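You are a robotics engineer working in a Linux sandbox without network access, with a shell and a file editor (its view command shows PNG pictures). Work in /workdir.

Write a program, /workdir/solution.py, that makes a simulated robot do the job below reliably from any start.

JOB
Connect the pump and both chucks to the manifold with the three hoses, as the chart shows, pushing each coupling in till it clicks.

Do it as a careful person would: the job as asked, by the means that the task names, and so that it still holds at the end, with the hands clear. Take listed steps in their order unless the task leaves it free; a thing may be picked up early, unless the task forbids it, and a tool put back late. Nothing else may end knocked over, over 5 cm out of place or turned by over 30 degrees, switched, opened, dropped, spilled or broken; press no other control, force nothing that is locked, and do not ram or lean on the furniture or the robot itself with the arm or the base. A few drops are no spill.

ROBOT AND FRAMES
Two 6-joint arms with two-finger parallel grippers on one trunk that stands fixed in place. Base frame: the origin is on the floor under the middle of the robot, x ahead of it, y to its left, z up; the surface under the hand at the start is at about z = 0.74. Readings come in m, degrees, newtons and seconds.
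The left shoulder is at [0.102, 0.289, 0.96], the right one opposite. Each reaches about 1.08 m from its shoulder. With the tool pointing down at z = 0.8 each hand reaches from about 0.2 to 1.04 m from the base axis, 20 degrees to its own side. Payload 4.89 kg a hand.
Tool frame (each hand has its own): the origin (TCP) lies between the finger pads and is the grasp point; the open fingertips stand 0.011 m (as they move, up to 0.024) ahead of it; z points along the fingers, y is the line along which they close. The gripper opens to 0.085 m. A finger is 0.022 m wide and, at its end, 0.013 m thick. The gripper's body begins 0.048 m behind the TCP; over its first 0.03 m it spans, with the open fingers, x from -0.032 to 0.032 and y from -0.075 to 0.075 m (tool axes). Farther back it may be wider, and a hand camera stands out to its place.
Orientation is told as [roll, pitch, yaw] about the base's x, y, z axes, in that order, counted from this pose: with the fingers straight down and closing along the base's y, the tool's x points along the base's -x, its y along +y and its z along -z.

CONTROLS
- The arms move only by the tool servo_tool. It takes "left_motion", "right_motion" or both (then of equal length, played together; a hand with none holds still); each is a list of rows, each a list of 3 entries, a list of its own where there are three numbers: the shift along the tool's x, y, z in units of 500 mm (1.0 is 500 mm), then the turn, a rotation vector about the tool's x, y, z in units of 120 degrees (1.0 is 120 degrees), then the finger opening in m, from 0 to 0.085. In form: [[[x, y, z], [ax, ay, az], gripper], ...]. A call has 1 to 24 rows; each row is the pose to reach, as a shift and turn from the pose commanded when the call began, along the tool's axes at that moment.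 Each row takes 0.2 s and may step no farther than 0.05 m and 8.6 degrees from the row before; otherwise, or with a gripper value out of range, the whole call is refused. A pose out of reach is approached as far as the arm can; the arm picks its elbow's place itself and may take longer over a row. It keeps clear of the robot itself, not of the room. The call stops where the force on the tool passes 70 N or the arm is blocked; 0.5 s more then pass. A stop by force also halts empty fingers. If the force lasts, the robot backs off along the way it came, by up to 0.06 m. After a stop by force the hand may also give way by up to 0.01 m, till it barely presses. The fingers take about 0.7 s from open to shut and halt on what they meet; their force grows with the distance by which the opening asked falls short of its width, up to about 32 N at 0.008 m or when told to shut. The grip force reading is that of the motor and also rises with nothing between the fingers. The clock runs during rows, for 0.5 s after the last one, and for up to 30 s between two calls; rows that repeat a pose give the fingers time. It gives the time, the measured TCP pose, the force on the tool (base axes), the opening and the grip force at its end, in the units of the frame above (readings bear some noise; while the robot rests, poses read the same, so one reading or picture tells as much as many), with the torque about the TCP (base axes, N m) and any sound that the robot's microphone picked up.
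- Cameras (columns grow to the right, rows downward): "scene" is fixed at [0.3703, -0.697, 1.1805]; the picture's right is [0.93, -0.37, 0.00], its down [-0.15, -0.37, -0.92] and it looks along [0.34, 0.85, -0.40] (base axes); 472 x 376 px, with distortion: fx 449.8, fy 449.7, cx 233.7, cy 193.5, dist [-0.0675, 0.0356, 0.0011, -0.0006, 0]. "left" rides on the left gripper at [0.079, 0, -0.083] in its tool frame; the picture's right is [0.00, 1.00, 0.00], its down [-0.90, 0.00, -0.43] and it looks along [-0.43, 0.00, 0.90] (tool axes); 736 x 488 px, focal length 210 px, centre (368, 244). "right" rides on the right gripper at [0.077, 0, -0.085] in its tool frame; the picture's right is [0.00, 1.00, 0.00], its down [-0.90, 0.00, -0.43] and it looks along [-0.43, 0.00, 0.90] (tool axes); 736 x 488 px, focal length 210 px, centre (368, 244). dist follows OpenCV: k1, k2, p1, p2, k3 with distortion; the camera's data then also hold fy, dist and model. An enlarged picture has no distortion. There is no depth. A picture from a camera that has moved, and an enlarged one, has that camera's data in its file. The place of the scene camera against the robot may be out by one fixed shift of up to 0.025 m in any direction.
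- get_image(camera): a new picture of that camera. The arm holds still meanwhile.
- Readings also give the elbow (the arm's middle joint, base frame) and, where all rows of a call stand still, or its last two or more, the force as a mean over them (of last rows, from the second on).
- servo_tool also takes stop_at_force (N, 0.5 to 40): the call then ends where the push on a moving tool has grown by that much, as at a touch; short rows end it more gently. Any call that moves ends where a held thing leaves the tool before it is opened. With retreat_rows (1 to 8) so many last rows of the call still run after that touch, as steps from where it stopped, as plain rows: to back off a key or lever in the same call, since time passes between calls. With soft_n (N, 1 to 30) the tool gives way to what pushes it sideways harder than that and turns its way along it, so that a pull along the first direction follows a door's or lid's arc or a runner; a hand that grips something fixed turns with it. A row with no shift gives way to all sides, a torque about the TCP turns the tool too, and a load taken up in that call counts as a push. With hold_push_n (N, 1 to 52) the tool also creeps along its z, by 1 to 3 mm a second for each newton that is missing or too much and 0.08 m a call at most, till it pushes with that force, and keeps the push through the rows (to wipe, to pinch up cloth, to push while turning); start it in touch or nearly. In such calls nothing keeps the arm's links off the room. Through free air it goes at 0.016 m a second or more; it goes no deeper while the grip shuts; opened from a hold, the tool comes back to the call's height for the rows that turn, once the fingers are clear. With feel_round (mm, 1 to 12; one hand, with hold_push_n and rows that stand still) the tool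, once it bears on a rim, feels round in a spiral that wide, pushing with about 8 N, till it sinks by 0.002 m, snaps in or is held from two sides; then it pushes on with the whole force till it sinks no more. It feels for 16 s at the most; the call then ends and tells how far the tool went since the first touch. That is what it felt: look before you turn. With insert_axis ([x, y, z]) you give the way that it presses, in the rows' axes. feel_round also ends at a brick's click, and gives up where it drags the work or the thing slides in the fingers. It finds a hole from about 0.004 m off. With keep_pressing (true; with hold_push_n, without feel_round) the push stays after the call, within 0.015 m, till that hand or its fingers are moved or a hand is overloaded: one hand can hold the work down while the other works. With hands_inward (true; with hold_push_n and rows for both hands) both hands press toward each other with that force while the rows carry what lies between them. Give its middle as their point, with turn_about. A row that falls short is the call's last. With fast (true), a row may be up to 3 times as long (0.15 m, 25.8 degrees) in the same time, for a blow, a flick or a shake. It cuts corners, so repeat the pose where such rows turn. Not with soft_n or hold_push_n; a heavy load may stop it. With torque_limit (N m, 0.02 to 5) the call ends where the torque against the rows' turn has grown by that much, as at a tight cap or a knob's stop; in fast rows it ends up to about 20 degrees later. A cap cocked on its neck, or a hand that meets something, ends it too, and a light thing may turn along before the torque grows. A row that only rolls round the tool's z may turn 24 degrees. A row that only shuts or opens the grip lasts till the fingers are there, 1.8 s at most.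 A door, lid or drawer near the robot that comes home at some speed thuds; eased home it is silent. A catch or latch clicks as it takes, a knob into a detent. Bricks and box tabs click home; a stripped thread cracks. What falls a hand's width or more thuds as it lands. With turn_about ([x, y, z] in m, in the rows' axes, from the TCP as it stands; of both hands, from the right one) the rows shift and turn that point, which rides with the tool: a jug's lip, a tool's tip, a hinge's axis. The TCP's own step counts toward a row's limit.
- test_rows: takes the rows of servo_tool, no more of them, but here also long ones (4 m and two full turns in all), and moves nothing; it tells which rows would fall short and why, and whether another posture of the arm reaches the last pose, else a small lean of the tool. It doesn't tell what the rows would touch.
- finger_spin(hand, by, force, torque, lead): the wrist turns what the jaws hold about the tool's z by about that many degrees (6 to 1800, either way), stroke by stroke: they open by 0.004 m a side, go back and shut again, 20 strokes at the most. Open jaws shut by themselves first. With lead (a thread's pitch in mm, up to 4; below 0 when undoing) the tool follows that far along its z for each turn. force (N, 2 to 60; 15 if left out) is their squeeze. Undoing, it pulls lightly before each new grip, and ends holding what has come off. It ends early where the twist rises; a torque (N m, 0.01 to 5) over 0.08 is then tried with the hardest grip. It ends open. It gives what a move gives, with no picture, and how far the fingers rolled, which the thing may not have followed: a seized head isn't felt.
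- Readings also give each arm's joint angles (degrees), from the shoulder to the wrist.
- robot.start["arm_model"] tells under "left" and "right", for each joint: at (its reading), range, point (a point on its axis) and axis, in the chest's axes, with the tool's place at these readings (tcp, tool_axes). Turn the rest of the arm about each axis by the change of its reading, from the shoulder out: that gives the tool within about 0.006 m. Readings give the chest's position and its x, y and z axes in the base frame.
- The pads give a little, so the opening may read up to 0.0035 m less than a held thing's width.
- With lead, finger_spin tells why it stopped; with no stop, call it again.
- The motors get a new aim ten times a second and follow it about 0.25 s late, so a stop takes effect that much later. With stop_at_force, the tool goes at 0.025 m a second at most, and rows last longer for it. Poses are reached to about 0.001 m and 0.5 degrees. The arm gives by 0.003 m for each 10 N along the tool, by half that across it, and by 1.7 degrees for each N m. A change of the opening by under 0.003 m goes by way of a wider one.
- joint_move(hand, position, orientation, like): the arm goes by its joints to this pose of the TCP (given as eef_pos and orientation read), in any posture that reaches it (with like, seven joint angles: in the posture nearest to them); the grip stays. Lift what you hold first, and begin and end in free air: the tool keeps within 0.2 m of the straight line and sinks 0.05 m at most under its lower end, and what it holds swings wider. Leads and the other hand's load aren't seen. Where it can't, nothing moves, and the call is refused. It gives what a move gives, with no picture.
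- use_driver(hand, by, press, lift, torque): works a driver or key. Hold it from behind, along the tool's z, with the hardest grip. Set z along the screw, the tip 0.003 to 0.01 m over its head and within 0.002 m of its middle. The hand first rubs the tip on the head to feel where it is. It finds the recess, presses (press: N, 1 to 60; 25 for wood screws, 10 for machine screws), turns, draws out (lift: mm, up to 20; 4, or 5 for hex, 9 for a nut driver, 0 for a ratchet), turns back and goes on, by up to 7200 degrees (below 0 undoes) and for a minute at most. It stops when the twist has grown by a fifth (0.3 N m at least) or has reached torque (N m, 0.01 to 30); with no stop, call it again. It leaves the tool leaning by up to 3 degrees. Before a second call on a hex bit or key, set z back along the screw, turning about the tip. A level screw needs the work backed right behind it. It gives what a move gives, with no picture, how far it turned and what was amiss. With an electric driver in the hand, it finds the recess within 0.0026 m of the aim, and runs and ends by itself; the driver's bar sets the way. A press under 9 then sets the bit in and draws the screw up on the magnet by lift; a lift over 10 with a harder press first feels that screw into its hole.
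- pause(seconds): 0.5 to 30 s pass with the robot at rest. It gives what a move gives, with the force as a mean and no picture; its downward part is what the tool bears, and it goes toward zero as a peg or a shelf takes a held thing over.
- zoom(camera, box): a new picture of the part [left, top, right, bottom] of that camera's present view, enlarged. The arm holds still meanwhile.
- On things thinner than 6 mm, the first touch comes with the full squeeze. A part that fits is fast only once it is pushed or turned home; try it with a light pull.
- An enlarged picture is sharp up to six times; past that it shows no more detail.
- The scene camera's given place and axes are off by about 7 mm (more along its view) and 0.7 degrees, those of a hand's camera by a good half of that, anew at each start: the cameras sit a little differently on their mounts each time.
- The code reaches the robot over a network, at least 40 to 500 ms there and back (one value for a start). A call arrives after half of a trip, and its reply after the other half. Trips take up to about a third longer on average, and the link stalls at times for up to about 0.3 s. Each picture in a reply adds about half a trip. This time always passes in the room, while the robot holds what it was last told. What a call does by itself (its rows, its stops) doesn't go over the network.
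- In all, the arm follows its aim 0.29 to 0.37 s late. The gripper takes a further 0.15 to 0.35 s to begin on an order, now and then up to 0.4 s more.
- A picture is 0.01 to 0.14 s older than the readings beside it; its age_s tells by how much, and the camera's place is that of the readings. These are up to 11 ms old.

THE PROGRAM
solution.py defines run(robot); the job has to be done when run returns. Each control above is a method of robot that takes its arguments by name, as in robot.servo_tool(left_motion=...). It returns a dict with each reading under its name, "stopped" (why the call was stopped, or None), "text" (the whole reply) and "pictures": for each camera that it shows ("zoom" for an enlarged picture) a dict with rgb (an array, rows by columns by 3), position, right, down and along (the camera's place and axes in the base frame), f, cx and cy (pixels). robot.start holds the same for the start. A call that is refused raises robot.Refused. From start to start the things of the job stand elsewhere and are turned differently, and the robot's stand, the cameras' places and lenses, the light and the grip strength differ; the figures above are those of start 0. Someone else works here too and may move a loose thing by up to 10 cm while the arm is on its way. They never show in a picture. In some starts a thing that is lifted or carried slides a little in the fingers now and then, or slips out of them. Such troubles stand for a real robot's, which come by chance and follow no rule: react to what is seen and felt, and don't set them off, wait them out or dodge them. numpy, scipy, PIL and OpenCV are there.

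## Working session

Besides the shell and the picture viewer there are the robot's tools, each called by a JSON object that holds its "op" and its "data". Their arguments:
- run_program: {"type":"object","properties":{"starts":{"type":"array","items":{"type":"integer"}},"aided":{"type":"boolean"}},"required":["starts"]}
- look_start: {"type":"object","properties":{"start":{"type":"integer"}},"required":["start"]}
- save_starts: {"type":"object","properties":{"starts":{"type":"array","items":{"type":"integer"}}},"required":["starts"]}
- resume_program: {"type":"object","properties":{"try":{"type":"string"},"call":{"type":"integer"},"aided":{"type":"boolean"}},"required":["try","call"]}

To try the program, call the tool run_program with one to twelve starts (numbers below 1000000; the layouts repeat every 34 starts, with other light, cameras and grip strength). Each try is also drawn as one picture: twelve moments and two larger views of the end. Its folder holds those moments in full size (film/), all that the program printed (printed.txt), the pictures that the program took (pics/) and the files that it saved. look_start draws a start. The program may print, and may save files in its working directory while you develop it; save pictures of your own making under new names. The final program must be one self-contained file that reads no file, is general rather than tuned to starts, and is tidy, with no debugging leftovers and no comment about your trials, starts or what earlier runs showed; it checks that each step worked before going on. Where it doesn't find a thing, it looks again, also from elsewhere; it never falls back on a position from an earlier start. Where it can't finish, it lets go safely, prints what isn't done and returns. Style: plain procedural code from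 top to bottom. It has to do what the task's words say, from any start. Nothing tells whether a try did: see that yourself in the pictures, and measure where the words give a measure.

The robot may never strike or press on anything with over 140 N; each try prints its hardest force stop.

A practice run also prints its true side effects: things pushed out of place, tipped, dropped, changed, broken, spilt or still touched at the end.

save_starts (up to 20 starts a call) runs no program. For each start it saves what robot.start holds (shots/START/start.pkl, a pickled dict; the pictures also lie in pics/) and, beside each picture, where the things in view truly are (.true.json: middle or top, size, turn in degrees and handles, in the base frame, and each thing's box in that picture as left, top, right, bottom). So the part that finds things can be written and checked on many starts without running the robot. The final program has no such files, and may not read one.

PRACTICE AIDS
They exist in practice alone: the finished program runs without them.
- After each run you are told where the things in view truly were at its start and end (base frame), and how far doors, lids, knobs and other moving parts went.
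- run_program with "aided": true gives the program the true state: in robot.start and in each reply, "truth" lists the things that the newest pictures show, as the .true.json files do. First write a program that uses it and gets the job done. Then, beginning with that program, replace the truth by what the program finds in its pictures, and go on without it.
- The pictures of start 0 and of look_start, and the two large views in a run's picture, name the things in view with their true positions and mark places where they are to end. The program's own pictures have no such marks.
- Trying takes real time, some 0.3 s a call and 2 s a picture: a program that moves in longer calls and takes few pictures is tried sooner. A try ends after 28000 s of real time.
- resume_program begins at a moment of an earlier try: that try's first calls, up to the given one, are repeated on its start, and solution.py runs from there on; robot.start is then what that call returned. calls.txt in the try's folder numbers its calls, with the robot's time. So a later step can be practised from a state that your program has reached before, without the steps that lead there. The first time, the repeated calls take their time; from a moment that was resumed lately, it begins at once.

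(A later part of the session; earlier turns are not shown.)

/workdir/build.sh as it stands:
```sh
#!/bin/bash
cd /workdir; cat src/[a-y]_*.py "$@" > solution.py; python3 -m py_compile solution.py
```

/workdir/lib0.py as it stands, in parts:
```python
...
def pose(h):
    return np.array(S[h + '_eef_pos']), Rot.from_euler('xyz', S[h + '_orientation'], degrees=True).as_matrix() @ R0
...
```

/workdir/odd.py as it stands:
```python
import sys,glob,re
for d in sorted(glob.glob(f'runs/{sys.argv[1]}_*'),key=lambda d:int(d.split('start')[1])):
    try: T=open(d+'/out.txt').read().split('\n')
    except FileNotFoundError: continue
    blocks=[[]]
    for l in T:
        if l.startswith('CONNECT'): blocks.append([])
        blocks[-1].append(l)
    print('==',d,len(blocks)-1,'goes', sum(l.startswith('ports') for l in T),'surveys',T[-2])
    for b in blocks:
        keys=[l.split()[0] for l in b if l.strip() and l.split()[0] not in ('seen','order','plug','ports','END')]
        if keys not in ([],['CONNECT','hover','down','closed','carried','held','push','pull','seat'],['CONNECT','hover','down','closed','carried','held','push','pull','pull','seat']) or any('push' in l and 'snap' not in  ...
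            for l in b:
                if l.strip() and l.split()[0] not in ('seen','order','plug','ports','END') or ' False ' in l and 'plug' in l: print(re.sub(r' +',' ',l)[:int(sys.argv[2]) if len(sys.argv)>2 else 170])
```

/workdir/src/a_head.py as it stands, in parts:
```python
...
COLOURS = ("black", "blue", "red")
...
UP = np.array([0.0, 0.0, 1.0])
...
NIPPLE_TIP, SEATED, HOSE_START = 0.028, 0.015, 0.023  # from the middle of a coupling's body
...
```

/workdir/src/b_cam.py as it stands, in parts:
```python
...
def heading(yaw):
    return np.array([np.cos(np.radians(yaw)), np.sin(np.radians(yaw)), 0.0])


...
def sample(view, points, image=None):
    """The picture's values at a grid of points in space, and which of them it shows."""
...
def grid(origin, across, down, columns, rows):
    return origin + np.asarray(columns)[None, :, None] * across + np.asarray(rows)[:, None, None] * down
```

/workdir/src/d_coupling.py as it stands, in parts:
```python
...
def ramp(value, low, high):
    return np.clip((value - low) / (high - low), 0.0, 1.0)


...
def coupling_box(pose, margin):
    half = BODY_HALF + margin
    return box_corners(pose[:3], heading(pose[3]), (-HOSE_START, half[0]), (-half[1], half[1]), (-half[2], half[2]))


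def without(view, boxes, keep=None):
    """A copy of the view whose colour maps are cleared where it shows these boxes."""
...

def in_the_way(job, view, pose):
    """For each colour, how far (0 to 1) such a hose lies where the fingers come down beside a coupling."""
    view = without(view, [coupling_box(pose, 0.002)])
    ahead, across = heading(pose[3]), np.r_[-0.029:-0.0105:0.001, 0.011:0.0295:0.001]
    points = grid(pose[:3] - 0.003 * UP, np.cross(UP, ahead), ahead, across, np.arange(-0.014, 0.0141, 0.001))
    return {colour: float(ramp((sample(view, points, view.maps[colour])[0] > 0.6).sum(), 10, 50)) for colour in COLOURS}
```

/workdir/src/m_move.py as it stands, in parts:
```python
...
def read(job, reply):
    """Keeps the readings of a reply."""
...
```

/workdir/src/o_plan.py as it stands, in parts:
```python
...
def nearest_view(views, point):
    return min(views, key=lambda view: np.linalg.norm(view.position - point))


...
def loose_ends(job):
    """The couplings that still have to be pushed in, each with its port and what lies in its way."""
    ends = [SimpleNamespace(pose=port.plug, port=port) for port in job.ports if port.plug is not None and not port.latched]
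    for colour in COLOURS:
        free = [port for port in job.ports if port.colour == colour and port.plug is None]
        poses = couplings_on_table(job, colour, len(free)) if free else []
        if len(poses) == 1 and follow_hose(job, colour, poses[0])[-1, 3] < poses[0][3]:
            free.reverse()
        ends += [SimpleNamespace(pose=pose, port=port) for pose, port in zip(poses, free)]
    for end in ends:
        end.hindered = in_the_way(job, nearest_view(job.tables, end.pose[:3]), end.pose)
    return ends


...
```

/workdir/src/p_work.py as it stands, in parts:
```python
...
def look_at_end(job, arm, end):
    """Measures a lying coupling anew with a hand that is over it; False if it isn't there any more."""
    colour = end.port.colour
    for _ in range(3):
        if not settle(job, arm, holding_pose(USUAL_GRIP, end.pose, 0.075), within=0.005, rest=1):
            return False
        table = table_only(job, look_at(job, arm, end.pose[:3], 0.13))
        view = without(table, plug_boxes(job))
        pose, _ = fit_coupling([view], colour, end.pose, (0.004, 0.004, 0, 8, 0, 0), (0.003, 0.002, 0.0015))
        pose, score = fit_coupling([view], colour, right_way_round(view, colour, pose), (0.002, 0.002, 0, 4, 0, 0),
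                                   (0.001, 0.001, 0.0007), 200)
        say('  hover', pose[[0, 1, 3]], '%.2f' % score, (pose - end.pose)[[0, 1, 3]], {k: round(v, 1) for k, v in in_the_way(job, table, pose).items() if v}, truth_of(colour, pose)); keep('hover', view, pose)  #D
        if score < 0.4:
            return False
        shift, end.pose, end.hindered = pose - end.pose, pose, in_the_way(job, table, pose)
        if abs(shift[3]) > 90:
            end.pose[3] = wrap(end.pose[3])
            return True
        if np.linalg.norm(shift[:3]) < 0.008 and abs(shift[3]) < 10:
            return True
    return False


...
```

```bash
cd /workdir && python3 - <<'E'
import re
p='src/d_coupling.py'; s=open(p).read()
a=s.index('def in_the_way')
s=s[:a]+'''def in_the_way(view, own, pose):
    """For each colour, how far (0 to 1) such a hose lies over a coupling or where the fingers come down."""
    ways = heading(pose[3] + 90), heading(pose[3])
    beside = grid(pose[:3] - 0.003 * UP, *ways, np.r_[-0.029:-0.0105:0.001, 0.011:0.0295:0.001], np.r_[-0.014:0.0145:0.001])
    over = grid(pose[:3] + 0.006 * UP, *ways, np.r_[-0.008:0.0085:0.001], np.r_[-0.013:NIPPLE_TIP:0.001])
    around = without(view, [coupling_box(pose, 0.002)]).maps
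    strict = {**view.maps, "black": view.dark * view.maps["table"]}
    shares = {}
    for colour in COLOURS:
        area = (sample(view, beside, around[colour])[0] > 0.6).sum()
        if colour != own:
            area += (sample(view, over, strict[colour])[0] > 0.6).sum()
        shares[colour] = float(ramp(area, 10, 50))
    return shares
'''
open(p,'w').write(s)
p='src/o_plan.py'; s=open(p).read()
s=s.replace("in_the_way(job, nearest_view(job.tables, end.pose[:3]), end.pose)","in_the_way(nearest_view(job.tables, end.pose[:3]), end.port.colour, end.pose)")
open(p,'w').write(s)
p='src/p_work.py'; s=open(p).read()
s=s.replace("in_the_way(job, table, pose)","in_the_way(table, colour, pose)")
open(p,'w').write(s)
E
grep -n in_the_way src/*.py | cut -c1-160; python3 odd.py 009 150; python3 odd.py 010 150
```

```text
src/d_coupling.py:182:def in_the_way(view, own, pose):
src/o_plan.py:87:        end.hindered = in_the_way(nearest_view(job.tables, end.pose[:3]), end.port.colour, end.pose)
src/p_work.py:52:        say('  hover', pose[[0, 1, 3]], '%.2f' % score, (pose - end.pose)[[0, 1, 3]], {k: round(v, 1) for k, v in in_the_way(table, colour, pos
src/p_work.py:55:        shift, end.pose, end.hindered = pose - end.pose, pose, in_the_way(table, colour, pose)
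== runs/009_start0 6 goes 1 surveys END t=258.9 call=141
CONNECT manifold A left [ 0.7193 0.201 0.7486 -24.1123 0. 0. ] t=45.0 call=26
 hover [ 0.72 0.199 0.7486 -25.4826 0. 0. ] 0.91 [ 0.0007 -0.002 0. -1.3704 0. 0. ] {'black': 0.225, 'blue': 0.0, 'red': 0.0} TRUE[-0.9 -0.3 -0.6 0.5 
 down 0.0005 [ 0.3 0.5 -0.5] None
 closed 0.0173 [0.18 0.01 0.21]
 carried 0.0173 [-0.7 0.2 -0.6] None None
 held [(([-0.0003, 0.0005, -0. , 0. , -0.246 , 0. ]), 0.75), (([ 0.0017, 0.0004, -0.0018, 0. , 1.8228, 0. ]), 0.8)] tip [ 0.0017 0.0004 -0.0009] true-
 push -0.0004 [-1.4 0.5 0.7] stopped in row 14 (left hand): the force on the tool changed by as much as was asked; the commanded pose now lies on the 
 pull 0.0018 [ 9.09 -0.49 -1.68]
CONNECT chuck A right [ 0.6498 0.0003 0.7486 -34.3489 0. 0. ] t=80.5 call=45
 hover [ 0.6503 -0.0007 0.7486 -34.7172 0. 0. ] 0.90 [ 0.0005 -0.0011 0. -0.3684 0. 0. ] {'black': 0.0, 'blue': 0.0, 'red': 0.0} TRUE[ 0.4 -1.5 -0.6 -
 down 0.0004 [ 0.7 -1.1 -0.5] None
 closed 0.0172 [ 0.05 -0.01 -0.07]
 carried 0.0169 [-0.1 -0.1 -0.1] None None
 held [(([ 0.0008, 0.0006, -0.0003, 0. , 1.7082, 0. ]), 0.75), (([ 0.0022, 0.0006, -0.0015, 0. , 2.7616, 0. ]), 0.79)] tip [0.0008 0.0006 0.0005] true
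 push 0.0008 [-2.8 -3.4 1.9] stopped in row 13 (right hand): the force on the tool changed by as much as was asked; the commanded pose now lies on the
 pull 0.0020 [ 8.93 -2.68 0.04]
CONNECT manifold PUMP left [ 0.7804 0.3138 0.7486 -5.5299 0. 0. ] t=114.2 call=64
 hover [ 0.7804 0.3136 0.7486 -5.1075 0. 0. ] 0.65 [-0. -0.0002 0. 0.4224 0. 0. ] {'black': 0.0, 'blue': 0.0, 'red': 0.0} TRUE[-0.9 -0.9 -0.6 -0.9 0. 
 down -0.0002 [-0.2 0.2 -0.4] None
 closed 0.0171 [0.2 0. 0.14]
 carried 0.0171 [-0.1 0.6 -0.3] None None
 held [(([-0.0009, 0.001 , 0.0002, 0. , -0.8513, 0. ]), 0.48), (([ 0.0006, 0.0009, -0.0014, 0. , 0.2663, 0. ]), 0.51)] tip [-0.0009 0.001 -0.0002] tru
 push -0.0010 [-1.8 0.5 -0.4] stopped in row 14 (left hand): the force on the tool changed by as much as was asked; the commanded pose now lies on the
 pull 0.0026 [ 8.98 -0.24 -2.14]
CONNECT pump left [ 0.784 0.4563 0.7486 27.1858 0. 0. ] t=148.9 call=83
 hover [ 0.7835 0.4549 0.7486 22.26 0. 0. ] 0.83 [-0.0005 -0.0014 0. -4.9258 0. 0. ] {'black': 0.0, 'blue': 0.0, 'red': 0.0} TRUE[-0.6 -1.3 -0.6 -0.3 
 down -0.0004 [0. 0.3 0.4] None
 closed 0.017 [-0.35 0.01 0.14]
 carried 0.017 [ 0.1 -0.9 -0.2] None None
 held [(([ 0.0002, 0.0004, -0.0011, 0. , -0.2264, 0. ]), 0.49), (([ 0.0011, 0.0008, -0.0019, 0. , 0.0965, 0. ]), 0.4)] tip [ 0.0002 0.0004 -0.0012] tr
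 push -0.0009 [-1.7 0.9 -0.1] stopped in row 14 (left hand): the force on the tool changed by as much as was asked; the commanded pose now lies on the
 pull 0.0030 [ 8.21 -0.63 -1.85]
CONNECT manifold B left [ 0.6089 -0.077 0.7486 28.636 0. 0. ] t=183.9 call=102
 hover [ 0.6096 -0.0778 0.7486 28.2147 0. 0. ] 0.95 [ 0.0007 -0.0008 0. -0.4213 0. 0. ] {'black': 0.0, 'blue': 0.0, 'red': 0.0} TRUE[-0.3 -0.3 -0.6 -0
 down 0.0008 [ 0.9 -0.4 -0.5] None
 closed 0.0169 [-0.08 0.15 0.14]
 carried 0.0169 [-0.8 0.5 -0.1] None None
 held [(([ 0.0004, 0.0003, -0.0004, 0. , 0.3049, 0. ]), 0.79), (([ 0.0016, 0.0003, -0.0015, 0. , 1.4581, 0. ]), 0.8)] tip [ 0.0004 0.0003 -0.0002] tru
 push -0.0005 [-0.8 -0.7 -0.8] stopped in row 14 (left hand): the force on the tool changed by as much as was asked; the commanded pose now lies on th
 pull 0.0018 [ 8.81 -0.79 -2.58]
CONNECT chuck B right [ 0.6915 -0.189 0.7486 -49.1922 0. 0. ] t=221.1 call=121
 hover [ 0.6921 -0.1891 0.7486 -48.8086 0. 0. ] 0.94 [ 0.0005 -0.0001 0. 0.3836 0. 0. ] {'black': 0.0, 'blue': 0.0, 'red': 0.0} TRUE[-0.3 -1. -0.6 -0.
 down -0.0010 [0.5 0.2 0.3] None
 closed 0.0171 [ 0.17 -0.16 -0.07]
 carried 0.0171 [ 0. 0.8 -0.1] None None
 held [(([ 0.0005, 0.0007, -0.0004, 0. , 0.715 , 0. ]), 0.81), (([ 0.0013, 0.0007, -0.0012, 0. , 1.4323, 0. ]), 0.82)] tip [ 0.0005 0.0007 -0.0001] tr
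 push 0.0005 [-3.1 -2.4 -0.8] stopped in row 13 (right hand): the force on the tool changed by as much as was asked; the commanded pose now lies on th
 pull 0.0025 [ 8.78 -1.66 -1.68]
== runs/009_start1 7 goes 1 surveys END t=249.5 call=156
CONNECT pump left [ 0.646 0.3625 0.7486 28.2651 0. 0. ] t=40.5 call=26
 hover [ 0.6462 0.3615 0.7486 26.9845 0. 0. ] 0.77 [ 0.0002 -0.001 0. -1.2806 0. 0. ] {'black': 0.0, 'blue': 0.0, 'red': 0.0} TRUE[ 0. -0.4 -0.6 0. 0.
 down -0.0005 [-0.6 -0.6 -0.6] None
 closed 0.0173 [ 0.01 0.11 -0.01]
 carried 0.0173 [ 0. 0.5 -1. ] None None
 held [(([ 0.0009, 0.0002, -0.0007, 0. , 0.654 , 0. ]), 0.5), (([ 0.0018, 0.0004, -0.0018, 0. , 1.2958, 0. ]), 0.52)] tip [ 0.0009 0.0002 -0.0004] tru
 push -0.0001 [-0.7 0.9 -0.5] stopped in row 13 (left hand): the force on the tool changed by as much as was asked; the commanded pose now lies on the
 pull 0.0018 [ 8.75 -0.51 -2.09]
CONNECT manifold PUMP left [ 0.7535 0.1814 0.7486 -1.8183 0. 0. ] t=72.7 call=45
 hover [ 0.7539 0.1809 0.7486 -2.5976 0. 0. ] 0.73 [ 0.0004 -0.0006 0. -0.7793 0. 0. ] {'black': 0.0, 'blue': 0.0, 'red': 0.0} TRUE[-0.4 -0.6 -0.6 0.6
 down 0.0003 [-0.9 0. 0.1] None
 closed 0.0169 [-0.11 0.4 -0.05]
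 carried 0.0169 [ 1. -0.1 -0.5] None None
 held [(([-0.0004, -0.0002, 0.0004, 0. , -0.7006, 0. ]), 0.48), (([ 0.0018, -0.0002, -0.0014, 0. , 1.3607, 0. ]), 0.54)] tip [ 0.0018 -0.0002 -0.0008]
 push -0.0006 [-1.3 -0.3 0.3] stopped in row 13 (left hand): the force on the tool changed by as much as was asked; the commanded pose now lies on the
 pull 0.0014 [ 8.9 -1.34 -1.61]
CONNECT chuck A right [ 0.6789 -0.009 0.7486 -8.0731 0. 0. ] t=103.3 call=64
 hover [ 0.6789 -0.0093 0.7486 -8.851 0. 0. ] 0.90 [ 0. -0.0003 0. -0.7779 0. 0. ] {'black': 0.0, 'blue': 0.0, 'red': 0.0} TRUE[ 0.7 0.3 -0.6 -0.1 0. 
 down 0.0004 [-0.4 0.1 -0.3] None
 closed 0.0171 [-0.2 0.04 0.06]
 carried 0.0168 [-0.5 0. 0. ] None None
 held [(([-0.0001, -0.0003, -0.0004, 0. , 1.7168, 0. ]), 0.77), (([ 0.002 , -0.0003, -0.0021, 0. , 5.1575, 0. ]), 0.77)] tip [-0.0001 -0.0003 0.0004] 
 push -0.0001 [-0.1 -1.2 -0.1] stopped in row 12 (right hand): the force on the tool changed by as much as was asked; the commanded pose now lies on t
 pull 0.0021 [ 8.21 0.83 -2.96]
CONNECT manifold B right [ 0.7624 -0.1655 0.7486 -28.959 0. 0. ] t=131.8 call=83
 hover [ 0.7623 -0.1657 0.7486 -28.3492 0. 0. ] 0.94 [-0.0001 -0.0002 0. 0.6098 0. 0. ] {'black': 0.0, 'blue': 0.0, 'red': 0.0} TRUE[ 0. -0.1 -0.6 -0.
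 down 0.0000 [ 0.3 -0.2 -0.5] None
 closed 0.0166 [-0.11 0.06 0.18]
 carried 0.0171 [-0.5 -1.3 -0.6] None None
 held [(([ 0.0008, -0.0002, -0.004 , 0. , 20.3898, 0. ]), 0.73), (([ 0.001 , -0.0003, -0.0042, 0. , 20.2912, 0. ]), 0.73)] tip [-0.001 -0.0002 0.0057]
 plug manifold B False 0.07 0.48 [0.0022 0.0003 0.0001 0.689 2.5901 0. ]
CONNECT chuck B right [ 0.6953 -0.2094 0.7486 -44.6533 0. 0. ] t=155.3 call=98
 hover [ 0.6961 -0.2097 0.7486 -43.9328 0. 0. ] 0.94 [ 0.0007 -0.0003 0. 0.7205 0. 0. ] {'black': 0.0, 'blue': 0.0, 'red': 0.0} TRUE[ 0.3 0.2 -0.6 -0.
 down -0.0004 [-0.8 -1. 0. ] None
 closed 0.0168 [-0.06 0.12 -0.02]
 carried 0.0173 [-0.6 -0.5 0.2] None None
 held [(([0. , 0.0002, 0.0003, 0. , 0.5382, 0. ]), 0.8), (([ 0.0015, 0.0002, -0.0011, 0. , 2.056 , 0. ]), 0.86)] tip [ 0.0015 0.0002 -0.0001] true-exp
 push 0.0003 [-0.3 -0.2 -1.9] stopped in row 13 (right hand): the force on the tool changed by as much as was asked; the commanded pose now lies on th
 pull 0.0016 [ 8.91 0.86 -2.22]
 plug manifold B False 0.09 0.98 [-0.016 0.0001 -0. 1.5935 0.2627 0. ]
CONNECT manifold A left [ 0.708 0.1704 0.7486 27.0467 0. 0. ] t=184.9 call=117
 hover [ 0.7088 0.1699 0.7486 26.0623 0. 0. ] 0.93 [ 0.0007 -0.0004 0. -0.9843 0. 0. ] {'black': 0.0, 'blue': 0.0, 'red': 0.0} TRUE[-0.6 -0.7 -0.6 -1.
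 down 0.0017 [ 0. -0.3 1. ] None
 closed 0.0167 [0.05 0.18 0.08]
 carried 0.0171 [-0.3 0.5 -1.1] None None
 held [(([ 0.0013, -0.0001, -0.0004, 0. , 1.8777, 0. ]), 0.74), (([ 0.0015, -0.0001, -0.0006, 0. , 2.3882, 0. ]), 0.75)] tip [ 0.0013 -0.0001 0.0005] 
 push -0.0003 [-0.7 0.1 0.1] stopped in row 13 (left hand): the force on the tool changed by as much as was asked; the commanded pose now lies on the 
 pull 0.0013 [ 8.8 -1.37 -2.2 ]
 plug manifold B False 0.09 0.98 [-0.0135 -0.0003 -0.0002 1.3684 2.1537 0. ]
CONNECT manifold B left [ 0.761 0.0808 0.7486 31.7172 0. 0. ] t=215.5 call=136
 hover [ 0.7619 0.0809 0.7486 30.8076 0. 0. ] 0.96 [ 0.0008 0.0001 0. -0.9097 0. 0. ] {'black': 0.0, 'blue': 0.0, 'red': 0.0} TRUE[-0.4 -0.3 -0.6 0.2 
 down 0.0017 [ 0.8 0.3 -0.1] None
 closed 0.0167 [ 0.14 -0.05 0.03]
 carried 0.0172 [ 0.3 -0.2 -0.4] None None
 held [(([-0.0008, -0.0004, 0.0006, 0. , 0.4975, 0. ]), 0.76), (([ 0.0005, -0.0002, -0.0007, 0. , 1.7808, 0. ]), 0.77)] tip [-0.0008 -0.0004 0.0008] t
 push -0.0010 [-0.6 0.6 -1.9] stopped in row 13 (left hand): the force on the tool changed by as much as was asked; the commanded pose now lies on the
 pull 0.0025 [ 8.79 -0.89 -2.77]
== runs/009_start8 6 goes 1 surveys END t=223.2 call=141
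CONNECT chuck A right [ 0.7845 0.0937 0.7486 -0.0217 0. 0. ] t=39.0 call=26
 hover [ 0.7844 0.0936 0.7486 -0.3163 0. 0. ] 0.90 [-0.0001 -0.0001 0. -0.2946 0. 0. ] {'black': 1.0, 'blue': 0.0, 'red': 0.0} TRUE[ 0.1 -0.5 -0.6 -0.
 down 0.0011 [-0.6 -0.2 -0.3] None
 closed 0.0168 [-0.06 -0.15 -0.12]
 carried 0.0168 [-1.2 -0.9 -0.4] None None
 held [(([ 0.0012, 0.0003, -0.0008, 0. , 1.4599, 0. ]), 0.8), (([ 0.0018, 0.0004, -0.0013, 0. , 3.1738, 0. ]), 0.79)] tip [ 0.0012 0.0003 -0.0001] tru
 push -0.0003 [1. 0.9 0.3] stopped in row 14 (right hand): the force on the tool changed by as much as was asked; the commanded pose now lies on the r
 pull 0.0027 [ 9.22 1.39 -1.59]
CONNECT manifold A left [ 0.7685 0.2262 0.7486 39.9704 0. 0. ] t=68.6 call=45
 hover [ 0.7688 0.2257 0.7486 38.0813 0. 0. ] 0.93 [ 0.0003 -0.0005 0. -1.8892 0. 0. ] {'black': 0.0, 'blue': 0.0, 'red': 0.0} TRUE[ 0.1 0.3 -0.6 -0.1
 down -0.0002 [ 0.4 0.5 -0.7] None
 closed 0.0168 [ 0.17 0.02 -0.12]
 carried 0.0168 [ 0.3 -0.4 -0.3] None None
 held [(([ 0.0006, 0.0004, -0.0009, 0. , 5.3636, 0. ]), 0.73), (([ 0.002 , 0.0004, -0.002 , 0. , 7.3143, 0. ]), 0.74)] tip [0.0004 0.0004 0.0018] true
 push -0.0013 [-18.7 1.1 0.1] None snap 0.0168
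 pull 0.0032 [ 9.27 -2.9 -4.06]
CONNECT manifold B right [ 0.7836 -0.1559 0.7486 -26.5739 0. 0. ] t=100.1 call=64
 hover [ 0.7837 -0.1563 0.7486 -26.7141 0. 0. ] 0.95 [ 0.0001 -0.0004 0. -0.1402 0. 0. ] {'black': 0.0, 'blue': 0.0, 'red': 0.0} TRUE[-0.5 -0.8 -0.6 -
 down -0.0001 [-1.2 0.1 0.5] None
 closed 0.0174 [-0.04 0.13 -0.13]
 carried 0.0174 [-0.1 -0.4 -1.4] None None
 held [(([ 0.0004, 0.0006, -0.0003, 0. , 0.9746, 0. ]), 0.76), (([ 0.0013, 0.0006, -0.0012, 0. , 1.9982, 0. ]), 0.78)] tip [0.0004 0.0006 0.0002] true
 push -0.0011 [ 1. -0.6 0.7] stopped in row 14 (right hand): the force on the tool changed by as much as was asked; the commanded pose now lies on the
 pull 0.0027 [ 9.31 2.29 -1.86]
CONNECT manifold PUMP left [ 0.7227 0.0879 0.7486 -28.7083 0. 0. ] t=130.2 call=83
 hover [ 0.7207 0.0886 0.7486 -26.0289 0. 0. ] 0.67 [-0.002 0.0007 0. 2.6794 0. 0. ] {'black': 0.125, 'blue': 1.0, 'red': 0.0} TRUE[-0.6 0.2 0.8 1. -3
 down 0.0029 [ 1. -0.5 2.1] stopped in row 7 (left hand): the force on the tool changed by as much as was asked; the commanded pose now lies on the ro
 closed 0.0173 [2.75 0.25 2.65]
 carried 0.0173 [-0.2 -0.1 -0.7] None None
 held [(([-0. , 0.0003, 0.0006, 0. , -1.4776, 0. ]), 0.48), (([ 0.0013, 0.0004, -0.0005, 0. , -0.4965, 0. ]), 0.52)] tip [-0. 0.0003 -0.0001] true-exp
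 push -0.0010 [-0.6 0.4 1. ] stopped in row 14 (left hand): the force on the tool changed by as much as was asked; the commanded pose now lies on the 
 pull 0.0026 [ 9. -0.01 -3.19]
CONNECT pump left [ 0.7193 0.3568 0.7486 30.2406 0. 0. ] t=161.3 call=102
 hover [ 0.7197 0.3564 0.7486 28.0987 0. 0. ] 0.71 [ 0.0004 -0.0005 0. -2.1419 0. 0. ] {'black': 0.0, 'blue': 0.0, 'red': 0.0} TRUE[ 0.5 -0.4 -0.6 -0.
 down 0.0007 [0.2 0. 0. ] None
 closed 0.0172 [-0.16 0.14 0.33]
 carried 0.0172 [-0.8 -0.2 -0.4] None None
 held [(([0.0002, 0.0001, 0.0001, 0. , 0.7592, 0. ]), 0.35), (([0.0003, 0. , 0. , 0. , 2.264 , 0. ]), 0.34)] tip [0.0002 0.0001 0.0005] true-expected 
 push -0.0010 [1. 0.2 0.1] stopped in row 14 (left hand): the force on the tool changed by as much as was asked; the commanded pose now lies on the ro
 pull 0.0034 [ 9.08 0.53 -2.59]
CONNECT chuck B right [ 0.7115 -0.231 0.7486 -56.3015 0. 0. ] t=191.0 call=121
 hover [ 0.7121 -0.2306 0.7486 -56.0034 0. 0. ] 0.93 [0.0006 0.0005 0. 0.2981 0. 0. ] {'black': 0.0, 'blue': 0.0, 'red': 0.0} TRUE[-0.7 -0. -0.6 0. 0.
 down 0.0002 [0.5 1.2 0.5] None
 closed 0.0171 [-0.06 0.1 0.18]
 carried 0.0171 [ 0.3 -0.6 -1. ] None None
 held [(([-0.0001, 0.0004, 0.0003, 0. , 0.5863, 0. ]), 0.77), (([ 0.0008, 0.0005, -0.0007, 0. , 0.9287, 0. ]), 0.81)] tip [-0.0001 0.0004 0.0006] true
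 push -0.0010 [ 1.2 0.3 -1.7] stopped in row 14 (right hand): the force on the tool changed by as much as was asked; the commanded pose now lies on th
 pull 0.0030 [ 8.85 -0.72 -2.33]
== runs/009_start14 6 goes 1 surveys END t=234.6 call=141
CONNECT pump left [ 0.6705 0.2479 0.7483 22.9089 0. 0. ] t=42.0 call=26
 hover [ 0.6707 0.2462 0.7483 21.2116 0. 0. ] 0.71 [ 0.0003 -0.0017 0. -1.6973 0. 0. ] {'black': 0.0, 'blue': 0.0, 'red': 0.0} TRUE[-0.8 0.6 -0.3 -1.2
 down 0.0009 [-0.4 0.9 0.6] None
 closed 0.0172 [ 0.15 -0.09 0.11]
 carried 0.0172 [ 0.1 0.3 -0.3] None None
 held [(([-0.0003, -0.0002, 0.0004, 0. , -0.2667, 0. ]), 0.46), (([ 0.0008, -0.0002, -0.0006, 0. , 0.5289, 0. ]), 0.47)] tip [-0.0003 -0.0002 0.0003] 
 push -0.0004 [-2. 0.3 1.6] stopped in row 13 (left hand): the force on the tool changed by as much as was asked; the commanded pose now lies on the r
 pull 0.0024 [ 8.97 -1.33 -2.95]
CONNECT manifold PUMP left [ 0.7335 0.085 0.7483 10.7811 0. 0. ] t=72.7 call=45
 hover [ 0.734 0.0843 0.7483 11.324 0. 0. ] 0.75 [ 0.0005 -0.0007 0. 0.5429 0. 0. ] {'black': 0.0, 'blue': 0.0, 'red': 0.0} TRUE[-0.4 0.5 -0.3 -0.3 0.
 down 0.0005 [-0.1 -0.2 0.5] None
 closed 0.017 [ 0.13 0. -0.08]
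 carried 0.017 [ 0.7 0.1 -0.1] None None
 held [(([ 0.0001, -0. , 0.0001, 0. , 0.0353, 0. ]), 0.54), (([ 0.0002, 0.0001, -0.0002, 0. , -0.6529, 0. ]), 0.46)] tip [ 0.0001 -0. 0.0001] true-exp
 push -0.0002 [-1.6 -0.2 -1. ] stopped in row 14 (left hand): the force on the tool changed by as much as was asked; the commanded pose now lies on th
 pull 0.0018 [ 9.03 -0.65 -2.57]
CONNECT manifold A left [ 0.6597 -0.0316 0.7483 35.3642 0. 0. ] t=104.5 call=64
 hover [ 0.6601 -0.0319 0.7483 33.9705 0. 0. ] 0.93 [ 0.0005 -0.0003 0. -1.3936 0. 0. ] {'black': 0.0, 'blue': 0.0, 'red': 0.0} TRUE[-0.5 0.3 -0.3 0. 
< truncated lines 180-637 >
...135
 hover [ 0.7433 -0.2908 -43.802 ] 0.93 [ 0.0001 -0.0003 0.1034] {} TRUE[ 1. 0.3 -0.3 -0.2 0. 0. ]
 down 0.0018 [-0.3 -0.4 0.1]
 closed 0.0173 [0.17 0.14 0.2 ]
 carried 0.0173 [-0.8 0.5 -1. ] None None
 held [(([ 0.0005, -0.0003, 0.916 ]), 0.81), (([ 0.0013, -0.001 , 2.047 ]), 0.78)] tip 0.0001 TRUE[-0.1 -0.2 0.3 0.1 0. 0. ]
 push -0.0004 [-1.7 -1.4 0.9] True snap 0.0171
 pull 0.0023 [ 8.6 0.45 -0.81]
== runs/010_start13 8 goes 1 surveys END t=344.4 call=167
CONNECT manifold A left [0.7393 0.022 0.7483 6.2063 0. 0. ] True t=51.0 call=26
 hover [0.7399 0.0214 6.4407] 0.91 [ 0.0005 -0.0007 0.2344] {} TRUE[ 0.7 -0. -0.3 -0.4 0. 0. ]
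 down 0.0003 [-0.2 0.4 -0.6]
 closed 0.0172 [ 0.18 -0.07 0.28]
 carried 0.0172 [ 0. -0.2 -0.2] None None
 held [(([-0.0002, -0.0003, 0.5764]), 0.78), (([ 0.0012, -0.0016, 2.2692]), 0.78)] tip 0.0000 TRUE[-0. 0.1 -0.1 0.1 -0.2 0. ]
 push -0.0009 [-2.4 0.8 0.2] True snap 0.0167
 pull 0.0030 [ 8.74 -0.99 -1.64]
CONNECT chuck A right [ 0.7575 -0.1471 0.7483 6.126 0. 0. ] True t=89.3 call=45
 hover [ 0.7577 -0.1479 5.8962] 0.92 [ 0.0001 -0.0008 -0.2298] {} TRUE[ 0.9 -0.7 -0.3 -0.9 0. 0. ]
 down -0.0023 [ 0.7 -0.5 1.3]
 closed 0.0172 [-0.14 0.63 1.4 ]
 carried 0.017 [ 0.1 0. -0.6] None None
 held [(([ 0.0007, -0.0005, 6.4573]), 0.68), (([ 0.0029, -0.0021, 8.5178]), 0.77)] tip 0.0020 TRUE[ 0.7 -0.3 0.1 0.2 5.8 0. ]
 LAY [ 0.7537 -0.1848 0.7483 -0.2179 0. 0. ]
 carried 0.017 [ 0. -0.3 0.6] None None
CONNECT chuck A right [ 0.7556 -0.1851 0.7483 -10.134 0. 0. ] True t=122.8 call=61
 hover [ 0.756 -0.1856 -10.5905] 0.92 [ 0.0004 -0.0005 -0.4565] {} TRUE[-0.4 -0.2 -0.3 -0.4 0. 0. ]
 down 0.0002 [ 0.5 -0.5 0.4]
 closed 0.0174 [-0.19 -0.1 0.41]
 carried 0.0174 [-0.6 0.3 0.6] None None
 held [(([ 0.0012, -0.0001, 1.0124]), 0.8), (([ 0.0015, -0.0004, 0.8883]), 0.81)] tip 0.0004 TRUE[ 0.1 -0.5 0.5 -0.1 -1. 0. ]
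 push -0.0002 [-1.4 0.8 0.3] True snap 0.0166
 pull 0.0030 [ 8.98 -0.05 -2.58]
CONNECT manifold PUMP left [ 0.7877 0.1942 0.7483 -27.8472 0. 0. ] True t=162.1 call=80
 hover [ 0.7877 0.1935 -26.7066] 0.71 [ 0.0001 -0.0007 1.1405] {} TRUE[-0.5 -0.6 -0.3 -0.3 0. 0. ]
 down 0.0008 [-0.5 -0.9 0.1]
 closed 0.0172 [0.12 0.06 0.21]
 carried 0.0172 [ 0.3 -0.7 -0.3] None None
 held [(([-0.0004, -0.0004, 0.0578]), 0.46), (([ 0.0013, -0.0021, 1.2464]), 0.49)] tip -0.0003 TRUE[-0. 0.2 0.1 -0.2 -0.1 0. ]
 push -0.0010 [-1.1 0.8 -0.9] True snap 0.0167
 pull 0.0025 [ 9.1 -0.3 -1.91]
CONNECT pump left [ 0.8031 0.2852 0.7483 16.735 0. 0. ] True t=201.3 call=99
DRAW black left [ 0.8031 0.2852 0.7483 16.735 0. 0. ] 2 [0.7627 0.2776 0.7438 9.964 0. 0. ] to [ 0.7551 0.2822 0.7483 16.735 0. 0. ] 0.0 t=201.3 call=
 down -0.0005 [0.5 0.3 0.2]
 hose 0.005
CONNECT pump left [ 0.7575 0.2862 0.7483 20.1444 0. 0. ] True t=223.5 call=109
 hover [ 0.7569 0.285 18.4191] 0.77 [-0.0006 -0.0012 -1.7253] {} TRUE[-0.1 -1. -0.3 -0.4 0. 0. ]
 down -0.0016 [0.4 0.2 0.9]
 closed 0.0167 [-0.09 0.06 0. ]
 carried 0.0172 [-0.7 -0.2 -0.7] None None
 held [(([ 0.0004, -0.0021, 0.5958]), 0.45), (([ 0.0012, -0.0028, 1.2394]), 0.47)] tip -0.0018 TRUE[-0.6 0.3 0.1 0.6 -0.1 0. ]
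 push -0.0010 [-17.3 0.1 0.5] False snap 0.0168
 pull 0.0030 [ 9.2 -1.25 -2.1 ]
CONNECT manifold B right [ 0.6331 -0.227 0.7483 -13.8613 0. 0. ] True t=260.7 call=128
 hover [ 0.6341 -0.2273 -13.5596] 0.96 [ 0.001 -0.0003 0.3017] {} TRUE[ 0.6 -0.1 -0.3 -0.4 0. 0. ]
 down -0.0001 [-0.7 0.8 -0.4]
 closed 0.0172 [-0.03 -0.06 0.01]
 carried 0.0172 [ 0.6 -0.5 -0.2] None None
 held [(([0.0004, 0.0004, 0.567 ]), 0.78), (([ 0.001 , -0.0003, 0.7728]), 0.81)] tip 0.0007 TRUE[-0.1 -0.5 0.6 -0.2 0.2 0. ]
 push -0.0001 [-1.7 -0.3 -0.4] True snap 0.0171
 pull 0.0016 [ 8.8 0.38 -2.02]
CONNECT chuck B right [ 0.6094 -0.3361 0.7483 -72.3125 0. 0. ] True t=298.8 call=147
 hover [ 0.6111 -0.3361 -70.7994] 0.93 [ 0.0018 -0. 1.5131] {} TRUE[-0.3 0.3 -0.3 -0.2 0. 0. ]
 down 0.0016 [-0.2 -0.4 -0.7]
 closed 0.0171 [-0.19 0.12 0.18]
 carried 0.0171 [-0.2 0.1 0.2] None None
 held [(([-0.0007, 0.0009, 0.1093]), 0.78), (([ 0.001 , -0.0007, 1.1665]), 0.82)] tip 0.0010 TRUE[-0. 0.5 0.8 -1. -0.7 0. ]
 push -0.0008 [-0.8 -0.3 0.4] True snap 0.0169
 pull 0.0011 [ 8.17 -0.16 -2.14]
== runs/010_start17 9 goes 1 surveys END t=317.9 call=175
CONNECT manifold A left [ 0.7549 0.0097 0.7487 -11.6409 0. 0. ] True t=44.6 call=26
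 hover [ 0.7559 0.0093 -13.6969] 0.90 [ 0.001 -0.0003 -2.056 ] {} TRUE[-0.2 0.1 -0.7 0.7 0. 0. ]
 down -0.0019 [ 0.5 -0.4 0.1]
 closed 0.0172 [ 0.23 -0.09 0.06]
 !!STOP t=61.0 call=33 stopped in row 5 (left hand): the held thing left the tool; the commanded pose is now the measured one
 carried 0.0 [ 0.1 -0.5 0.2] stopped in row 5 (left hand): the held thing left the tool; the commanded pose is now the measured one None
CONNECT manifold A left [ 0.7568 0.0105 0.7487 -12.4977 0. 0. ] True t=66.6 call=38
 hover [ 0.7575 0.0104 -12.8786] 0.89 [ 0.0007 -0. -0.3809] {} TRUE[ 0.2 0.1 -0.7 -0.1 0. 0. ]
 down -0.0027 [-0.2 0.1 0. ]
 closed 0.0175 [-0.5 -0.4 1.78]
 carried 0.0175 [ 0.2 0.7 -0.1] None None
 held [(([ 0.0006, -0.0005, 0.1628]), 0.72), (([ 0.0013, -0.001 , 1.7158]), 0.69)] tip -0.0004 TRUE[-0.2 0.5 -0.1 0. -0.3 0. ]
 push -0.0008 [-18.3 0.8 1.9] False snap 0.0169
 pull 0.0036 [ 9.1 -4.59 -1.78]
CONNECT chuck A right [ 0.7162 -0.1559 0.7487 -9.3526 0. 0. ] True t=104.1 call=57
 hover [ 0.7166 -0.1559 -9.1637] 0.90 [ 0.0004 -0.0001 0.1889] {} TRUE[-0. -0.9 -0.7 -0.8 0. 0. ]
 down 0.0006 [0. 0.6 1.1]
 closed 0.0171 [-0.12 -0.18 0.01]
 carried 0.0171 [ 0.3 0.4 -0.4] None None
 held [(([ 0.0004, -0.0002, 0.4588]), 0.78), (([ 0.0021, -0.0014, 2.6124]), 0.82)] tip 0.0000 TRUE[-0.2 0.2 0.2 0.1 0.2 0. ]
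 push -0.0007 [-0.6 -0.5 0.6] True snap 0.0168
 pull 0.0026 [ 8.89 0.87 -2.55]
CONNECT manifold PUMP left [ 0.7541 0.1937 0.7487 -34.1243 0. 0. ] True t=137.6 call=76
 hover [ 0.7543 0.1925 -36.5759] 0.71 [ 0.0001 -0.0012 -2.4516] {} TRUE[-0.5 0.4 -0.7 0.6 0. 0. ]
 down 0.0006 [-0.2 -0.3 0.5]
 closed 0.0171 [-0.03 0.25 0.1 ]
 !!STOP t=153.0 call=83 stopped in row 8 (left hand): the held thing left the tool; the commanded pose is now the measured one
 carried 0.0 [ 0.2 1.4 -0.1] stopped in row 8 (left hand): the held thing left the tool; the commanded pose is now the measured one None
CONNECT manifold PUMP left [ 0.7549 0.1916 0.7487 -35.3187 0. 0. ] True t=158.4 call=88
 hover [ 0.7548 0.1908 -37.2882] 0.71 [-0.0001 -0.0007 -1.9695] {} TRUE[-1. -0. -0.7 1.3 0. 0. ]
 down 0.0017 [-0.4 0.3 -0.4]
 closed 0.017 [-0.15 0.04 -0.13]
 carried 0.017 [-0.8 -0.3 -1.1] None None
 held [(([-0.0005, 0.0005, -0.5258]), 0.45), (([ 0.0023, -0.002 , 1.6264]), 0.51)] tip 0.0003 TRUE[-0.7 -0.2 0. 0.1 0. 0. ]
 push -0.0008 [-1.5 -0.2 -0.8] True snap 0.017
 pull 0.0036 [ 8.5 -1.25 -1.76]
CONNECT pump left [0.8074 0.2835 0.7487 8.5472 0. 0. ] True t=192.6 call=107
DRAW black left [0.8074 0.2835 0.7487 8.5472 0. 0. ] 2 [ 0.7665 0.2776 0.7442 11.6805 0. 0. ] to [0.7504 0.2805 0.7487 8.5472 0. 0. ] 0.0 t=192.6 call
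 down 0.0001 [ 0.2 0.3 -0.4]
 hose 0.0054
CONNECT pump left [ 0.75 0.2836 0.7487 23.0314 0. 0. ] True t=212.5 call=117
 hover [ 0.7507 0.2836 18.3416] 0.79 [ 0.0007 -0. -4.6898] {} TRUE[ 0.1 -0.6 -0.7 -0.3 0. 0. ]
 down -0.0006 [ 0.4 0.2 -0.6]
 closed 0.0172 [0.19 0.06 0.14]
 carried 0.0172 [-0.5 0.7 0.1] None None
 held [(([-0.0001, 0.0003, -1.6789]), 0.46), (([ 0.0018, -0.0017, -0.2352]), 0.5)] tip -0.0006 TRUE[-0.9 0.5 -0.2 0. -0.8 0. ]
 push -0.0003 [-1.2 0.2 0.2] True snap 0.0172
 pull 0.0021 [ 9.25 -0.13 -1.57]
CONNECT manifold B right [ 0.6185 -0.2382 0.7487 28.0745 0. 0. ] True t=244.8 call=136
 hover [ 0.619 -0.2381 28.7876] 0.96 [0.0005 0.0001 0.7131] {} TRUE[ 0.3 -1. -0.7 -0.8 0. 0. ]
 down 0.0019 [-0.5 0.3 0.1]
 closed 0.0168 [-0.07 -0.05 -0.07]
 carried 0.0168 [-0.2 0.8 -0.3] None None
 held [(([0. , 0.0001, 0.0117]), 0.81), (([ 0.0012, -0.001 , 1.2608]), 0.83)] tip 0.0002 TRUE[-0. -0. -0.3 -0.2 0.2 0. ]
 push -0.0009 [-1.1 -0.2 -0.1] True snap 0.0173
 pull 0.0028 [ 8.73 1.04 -2.66]
CONNECT chuck B right [ 0.6955 -0.3341 0.7487 -49.1491 0. 0. ] True t=279.3 call=155
 hover [ 0.6956 -0.3336 -49.2765] 0.93 [ 0.0001 0.0005 -0.1275] {} TRUE[-0.9 -0.5 -0.7 0.3 0. 0. ]
 down 0.0019 [-0.2 0. -0.3]
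 closed 0.0173 [-0.02 0.08 0.14]
 carried 0.0173 [-0.1 0.3 0.5] None None
 held [(([ 0.0015, -0.0009, 2.8453]), 0.86), (([ 0.0015, -0.0008, 2.9105]), 0.85)] tip 0.0005 TRUE[ 0.6 -0.5 0.2 0.2 2.1 0. ]
 push 0.0003 [-0.6 0.6 -0.4] True snap 0.0167
 pull 0.0016 [ 9.29 2.56 -2.33]
== runs/010_start18 6 goes 1 surveys END t=249.7 call=141
CONNECT manifold A left [ 0.7507 0.0246 0.7485 -30.5196 0. 0. ] True t=45.9 call=26
 hover [ 0.7513 0.0241 -31.8618] 0.90 [ 0.0006 -0.0006 -1.3422] {} TRUE[ 0.2 1.4 -0.5 -0.1 0. 0. ]
 down -0.0005 [-0.3 0.7 0. ]
 closed 0.0172 [ 0.1 -0.17 0.27]
 carried 0.0172 [ 0.2 0.6 -0.5] None None
 held [(([ 0.0006, -0.0006, 0.1855]), 0.78), (([ 0.0012, -0.0011, 0.6982]), 0.78)] tip -0.0005 TRUE[-0.4 -0.2 0.3 0.1 -0.1 0. ]
 push -0.0012 [-1.9 0.5 0.8] True snap 0.017
 pull 0.0018 [ 9.02 0.36 -2.54]
CONNECT chuck A right [ 0.6632 -0.1443 0.7485 -29.0487 0. 0. ] True t=80.1 call=45
 hover [ 0.6641 -0.1442 -29.8837] 0.90 [ 0.0009 0.0001 -0.8351] {} TRUE[-0.7 0.4 -0.5 -0.1 0. 0. ]
 down 0.0021 [-0.5 0.5 0.2]
 closed 0.0173 [0.26 0.07 0.09]
 carried 0.0173 [ 0.2 0.2 -0.4] None None
 held [(([ 0.0007, -0.0004, 0.6918]), 0.8), (([ 0.0019, -0.0013, 1.8794]), 0.78)] tip -0.0001 TRUE[-0.9 -0. -0.1 -0.8 0.2 0. ]
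 push -0.0012 [-0.1 -0.4 -1.2] True snap 0.0169
 pull 0.0023 [ 8.74 -0.51 -2.49]
CONNECT pump left [0.6919 0.2422 0.7485 9.3865 0. 0. ] True t=114.1 call=64
 hover [ 0.6942 0.2426 10.4102] 0.79 [0.0023 0.0004 1.0237] {} TRUE[-0.6 1.3 -0.5 -0.4 0. 0. ]
 down 0.0002 [-0.2 0.2 -0.4]
 closed 0.0166 [ 0.14 -0.12 -0.08]
 carried 0.0166 [ 0.6 -0.3 -0.3] None None
 held [(([ 0.0001, 0.0001, -1.049 ]), 0.43), (([ 0.0019, -0.0017, 0.9945]), 0.41)] tip -0.0004 TRUE[-0.3 -0.3 -0.1 -0.1 -0.1 0. ]
 push -0.0007 [-1.8 1.1 -0.1] True snap 0.0166
 pull 0.0024 [ 8.72 -0.63 -2.14]
CONNECT manifold PUMP left [ 0.7213 0.0468 0.7485 -10.0944 0. 0. ] True t=146.2 call=83
 hover [ 0.7232 0.0471 -10.3453] 0.78 [ 0.0018 0.0003 -0.2509] {} TRUE[ 0.4 1. -0.5 0.3 0. 0. ]
 down -0.0011 [ 0.2 -0.3 0.2]
 closed 0.017 [-0.15 0.05 0.02]
 carried 0.017 [-0.2 0.7 0. ] None None
 held [(([-0. , 0.0006, -0.3007]), 0.43), (([ 0.0012, -0.001 , 0.2517]), 0.5)] tip 0.0004 TRUE[0.2 0.5 0. 0.1 0.3 0. ]
 push -0.0009 [ 0. 0.3 -0.2] True snap 0.017
 pull 0.0019 [ 8.98 -1.21 -2.92]
CONNECT manifold B right [ 0.5852 -0.2223 0.7485 25.2933 0. 0. ] True t=177.9 call=102
 hover [ 0.5871 -0.2213 25.3239] 0.96 [0.0018 0.0011 0.0306] {} TRUE[ 0.1 0.5 -0.5 -0.3 0. 0. ]
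 down 0.0013 [-0.7 -0.5 0.2]
 closed 0.017 [ 0.12 -0.06 0.13]
 carried 0.017 [0.1 0.2 0.6] None None
 held [(([0.0005, 0.0005, 0.5765]), 0.76), (([ 0.0017, -0.0007, 1.2801]), 0.83)] tip 0.0007 TRUE[ 0.2 -0.5 0. 0.7 -0.2 0. ]
 push -0.0008 [-0.6 -0.7 -1.3] True snap 0.0166
 pull 0.0020 [ 9. 1.76 -1.29]
CONNECT chuck B right [ 0.6658 -0.3426 0.7485 -57.4362 0. 0. ] True t=211.2 call=121
 hover [ 0.6656 -0.342 -57.3325] 0.92 [-0.0002 0.0007 0.1037] {} TRUE[-0.1 0.5 -0.5 -0.7 0. 0. ]
 down 0.0003 [0.8 0.7 0.4]
 closed 0.0169 [-0.01 0.18 -0.04]
 carried 0.0173 [-0.2 -0.3 -0.3] None None
 held [(([0.0006, 0.0001, 0.6127]), 0.73), (([ 0.0011, -0.0004, 0.7136]), 0.79)] tip 0.0004 TRUE[-0.2 0.5 -0.3 -0. 0.1 0. ]
 push -0.0005 [-1.9 0.4 -0.6] True snap 0.0172
 pull 0.0027 [ 8.1 0.65 -2.05]
== runs/010_start19 7 goes 1 surveys END t=262.4 call=153
CONNECT pump left [ 0.6868 0.3084 0.7488 27.0033 0. 0. ] True t=42.7 call=26
 hover [ 0.6871 0.3081 27.4997] 0.82 [ 0.0004 -0.0003 0.4964] {} TRUE[ 0.1 -0. -0.8 -0.5 0. 0. ]
 down 0.0014 [-0.3 -0.1 1.1]
 closed 0.0172 [-0.06 0.09 0.15]
 carried 0.0172 [-0.2 -0.2 -0.6] None None
 held [(([-0.0003, 0.0011, 0.41 ]), 0.33), (([ 0.0017, -0.0008, 1.7729]), 0.39)] tip 0.0013 TRUE[ 0.3 -0.2 -0.7 0.9 0.2 0. ]
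 push 0.0013 [-1.2 0.3 1.1] True snap 0.0172
 pull 0.0021 [ 8.69 -0.12 -2.5 ]
CONNECT manifold PUMP left [ 0.7679 0.1556 0.7488 20.2515 0. 0. ] True t=76.8 call=45
 hover [ 0.7669 0.1559 19.8588] 0.70 [-0.001 0.0003 -0.3927] {} TRUE[-0. -1. -0.8 -0.9 0. 0. ]
 down 0.0003 [-0.1 -0.8 0. ]
 closed 0.0167 [ 0. 0. -0.02]
 carried 0.0167 [ 0.6 -0.4 0.3] None None
 held [(([-0.0004, 0. , 0.3157]), 0.48), (([ 0.0012, -0.0014, 1.7736]), 0.53)] tip 0.0002 TRUE[-0.5 0.5 -0. -0. -0.2 0. ]
 push -0.0006 [-1. -0.7 -0.4] True snap 0.0167
 pull 0.0021 [ 8.93 -2.05 -2.39]
CONNECT chuck A right [ 0.6812 -0.0462 0.7488 -3.3145 0. 0. ] True t=110.0 call=64
 hover [ 0.6812 -0.0464 -3.208 ] 0.94 [-0.0001 -0.0002 0.1066] {} TRUE[ 0.3 0.7 -0.8 0.2 0. 0. ]
 down 0.0005 [-0.3 0.2 0.2]
 closed 0.0173 [0.01 0.14 0.03]
 carried 0.0173 [0. 0.6 0.1] None None
 held [(([ 0.0001, -0.0003, 5.3766]), 0.74), (([ 0.0012, -0.0014, 6.2733]), 0.8)] tip 0.0023 TRUE[ 0.1 0.5 -1.2 -0. 4. 0. ]
 push -0.0002 [-1.5 -0.6 -0.2] True snap 0.0166
 pull 0.0018 [ 8.95 0.84 -2.1 ]
CONNECT manifold A left [ 0.6952 0.1208 0.7488 34.4045 0. 0. ] True t=142.3 call=83
 hover [ 0.6955 0.1211 34.8532] 0.96 [0.0003 0.0003 0.4487] {'black': 0.3} TRUE[ 0.1 0.3 -0.8 -0.9 0. 0. ]
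 down -0.0004 [-1. -0.4 -0.1]
 closed 0.017 [0.22 0.06 0. ]
 !!STOP t=156.9 call=90 stopped in row 8 (left hand): the held thing left the tool; the commanded pose is now the measured one
 carried 0.0 [-0.2 1.5 0.2] stopped in row 8 (left hand): the held thing left the tool; the commanded pose is now the measured one None
CONNECT manifold A left [ 0.7368 0.0833 0.7488 19.1265 0. 0. ] True t=162.6 call=95
 hover [ 0.7364 0.0834 17.089 ] 0.92 [-0.0004 0.0001 -2.0375] {} TRUE[ 0.4 -0.3 -0.8 -0.1 0. 0. ]
 down 0.0008 [ 0. -1. 0.]
 closed 0.0168 [-0.02 0.09 0.03]
 carried 0.0168 [0.2 0.3 0. ] None None
 held [(([ 0.0005, -0. , 3.8211]), 0.72), (([ 0.0019, -0.0014, 4.1798]), 0.77)] tip 0.0018 TRUE[ 0.2 0.4 -0.2 0.1 2.8 0. ]
 push -0.0004 [-0.7 -0.4 0.3] True snap 0.0168
 pull 0.0025 [ 8.55 -0.32 -1.88]
CONNECT manifold B left [ 0.6754 -0.1705 0.7488 -7.2266 0. 0. ] True t=194.1 call=114
 hover [ 0.6755 -0.1696 -6.8825] 0.95 [0.0001 0.0009 0.3442] {} TRUE[ 0.1 0.4 -0.8 -0.1 0. 0. ]
 down -0.0002 [ 0.5 -0.6 -0.8]
 closed 0.0171 [-0.06 -0.02 0.01]
 carried 0.0171 [ 0.3 -0.9 -0.3] None None
 held [(([ 0.0007, -0.0003, 1.206 ]), 0.77), (([ 0.0006, -0.0002, 0.904 ]), 0.78)] tip 0.0003 TRUE[ 0.3 0.5 0.2 -0.1 -0. 0. ]
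 push -0.0002 [-1.2 -0.7 1. ] True snap 0.0169
 pull 0.0018 [ 8.81 -2.18 -2.8 ]
CONNECT chuck B right [ 0.657 -0.2689 0.7488 -59.2313 0. 0. ] True t=226.3 call=133
 hover [ 0.6574 -0.2683 -58.8319] 0.93 [0.0004 0.0006 0.3994] {} TRUE[ 0.3 0.9 -0.8 -0.2 0. 0. ]
 down -0.0008 [ 0.7 -0.4 0.5]
 closed 0.0171 [0.03 0.15 0.15]
 carried 0.0167 [-0.1 0.2 -0.8] None None
 held [(([-0.0006, 0.0004, 1.3653]), 0.83), (([-0.0001, -0.0001, 1.1613]), 0.84)] tip 0.0011 TRUE[ 0.1 -0.3 0.1 -0.2 -0. 0. ]
 push -0.0016 [-1.8 0.5 -1. ] True snap 0.0167
 pull 0.0029 [ 8.74 1.3 -1.42]
```

```bash
cd /workdir && cat > final.sh <<'E'
#!/bin/bash
cd /workdir; cat src/[a-y]_*.py | grep -v '#D$' > solution.py; python3 -m py_compile solution.py
E
chmod +x final.sh; ./final.sh; wc solution.py; python3 -m pyflakes solution.py 2>&1 | head; awk 'length>125{print FILENAME": "FNR": "length}' solution.py; grep -n 'say(\|keep(\|truth\|clock' solution.py
python3 - <<'E'
import ast,collections,re
src=open('/workdir/solution.py').read(); t=ast.parse(src)
names=collections.Counter(n.id for n in ast.walk(t) if isinstance(n,ast.Name) and isinstance(n.ctx,ast.Load))
for n in t.body:
    if isinstance(n,ast.FunctionDef):
        if not names[n.name]: print('unused fn',n.name)
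        loads={x.id for x in ast.walk(n) if isinstance(x,ast.Name) and isinstance(x.ctx,ast.Load)}
        for a in n.args.args:
            if a.arg not in loads: print('unused arg',n.name,a.arg)
        for x in ast.walk(n):
            if isinstance(x,ast.Name) and isinstance(x.ctx,ast.Store) and x.id not in loads and x.id!='_': print('unused var',n.name,x.id)
    if isinstance(n,ast.Assign):
        for x in ast.walk(n):
            if isinstance(x,ast.Name) and isinstance(x.ctx,ast.Store) and not names[x.id]: print('unused const',x.id)
E
./build.sh devrun.py
```

```text
 1054  6320 51703 solution.py
python3.13: No module named pyflakes
solution.py: 496: 130
unused fn run
```

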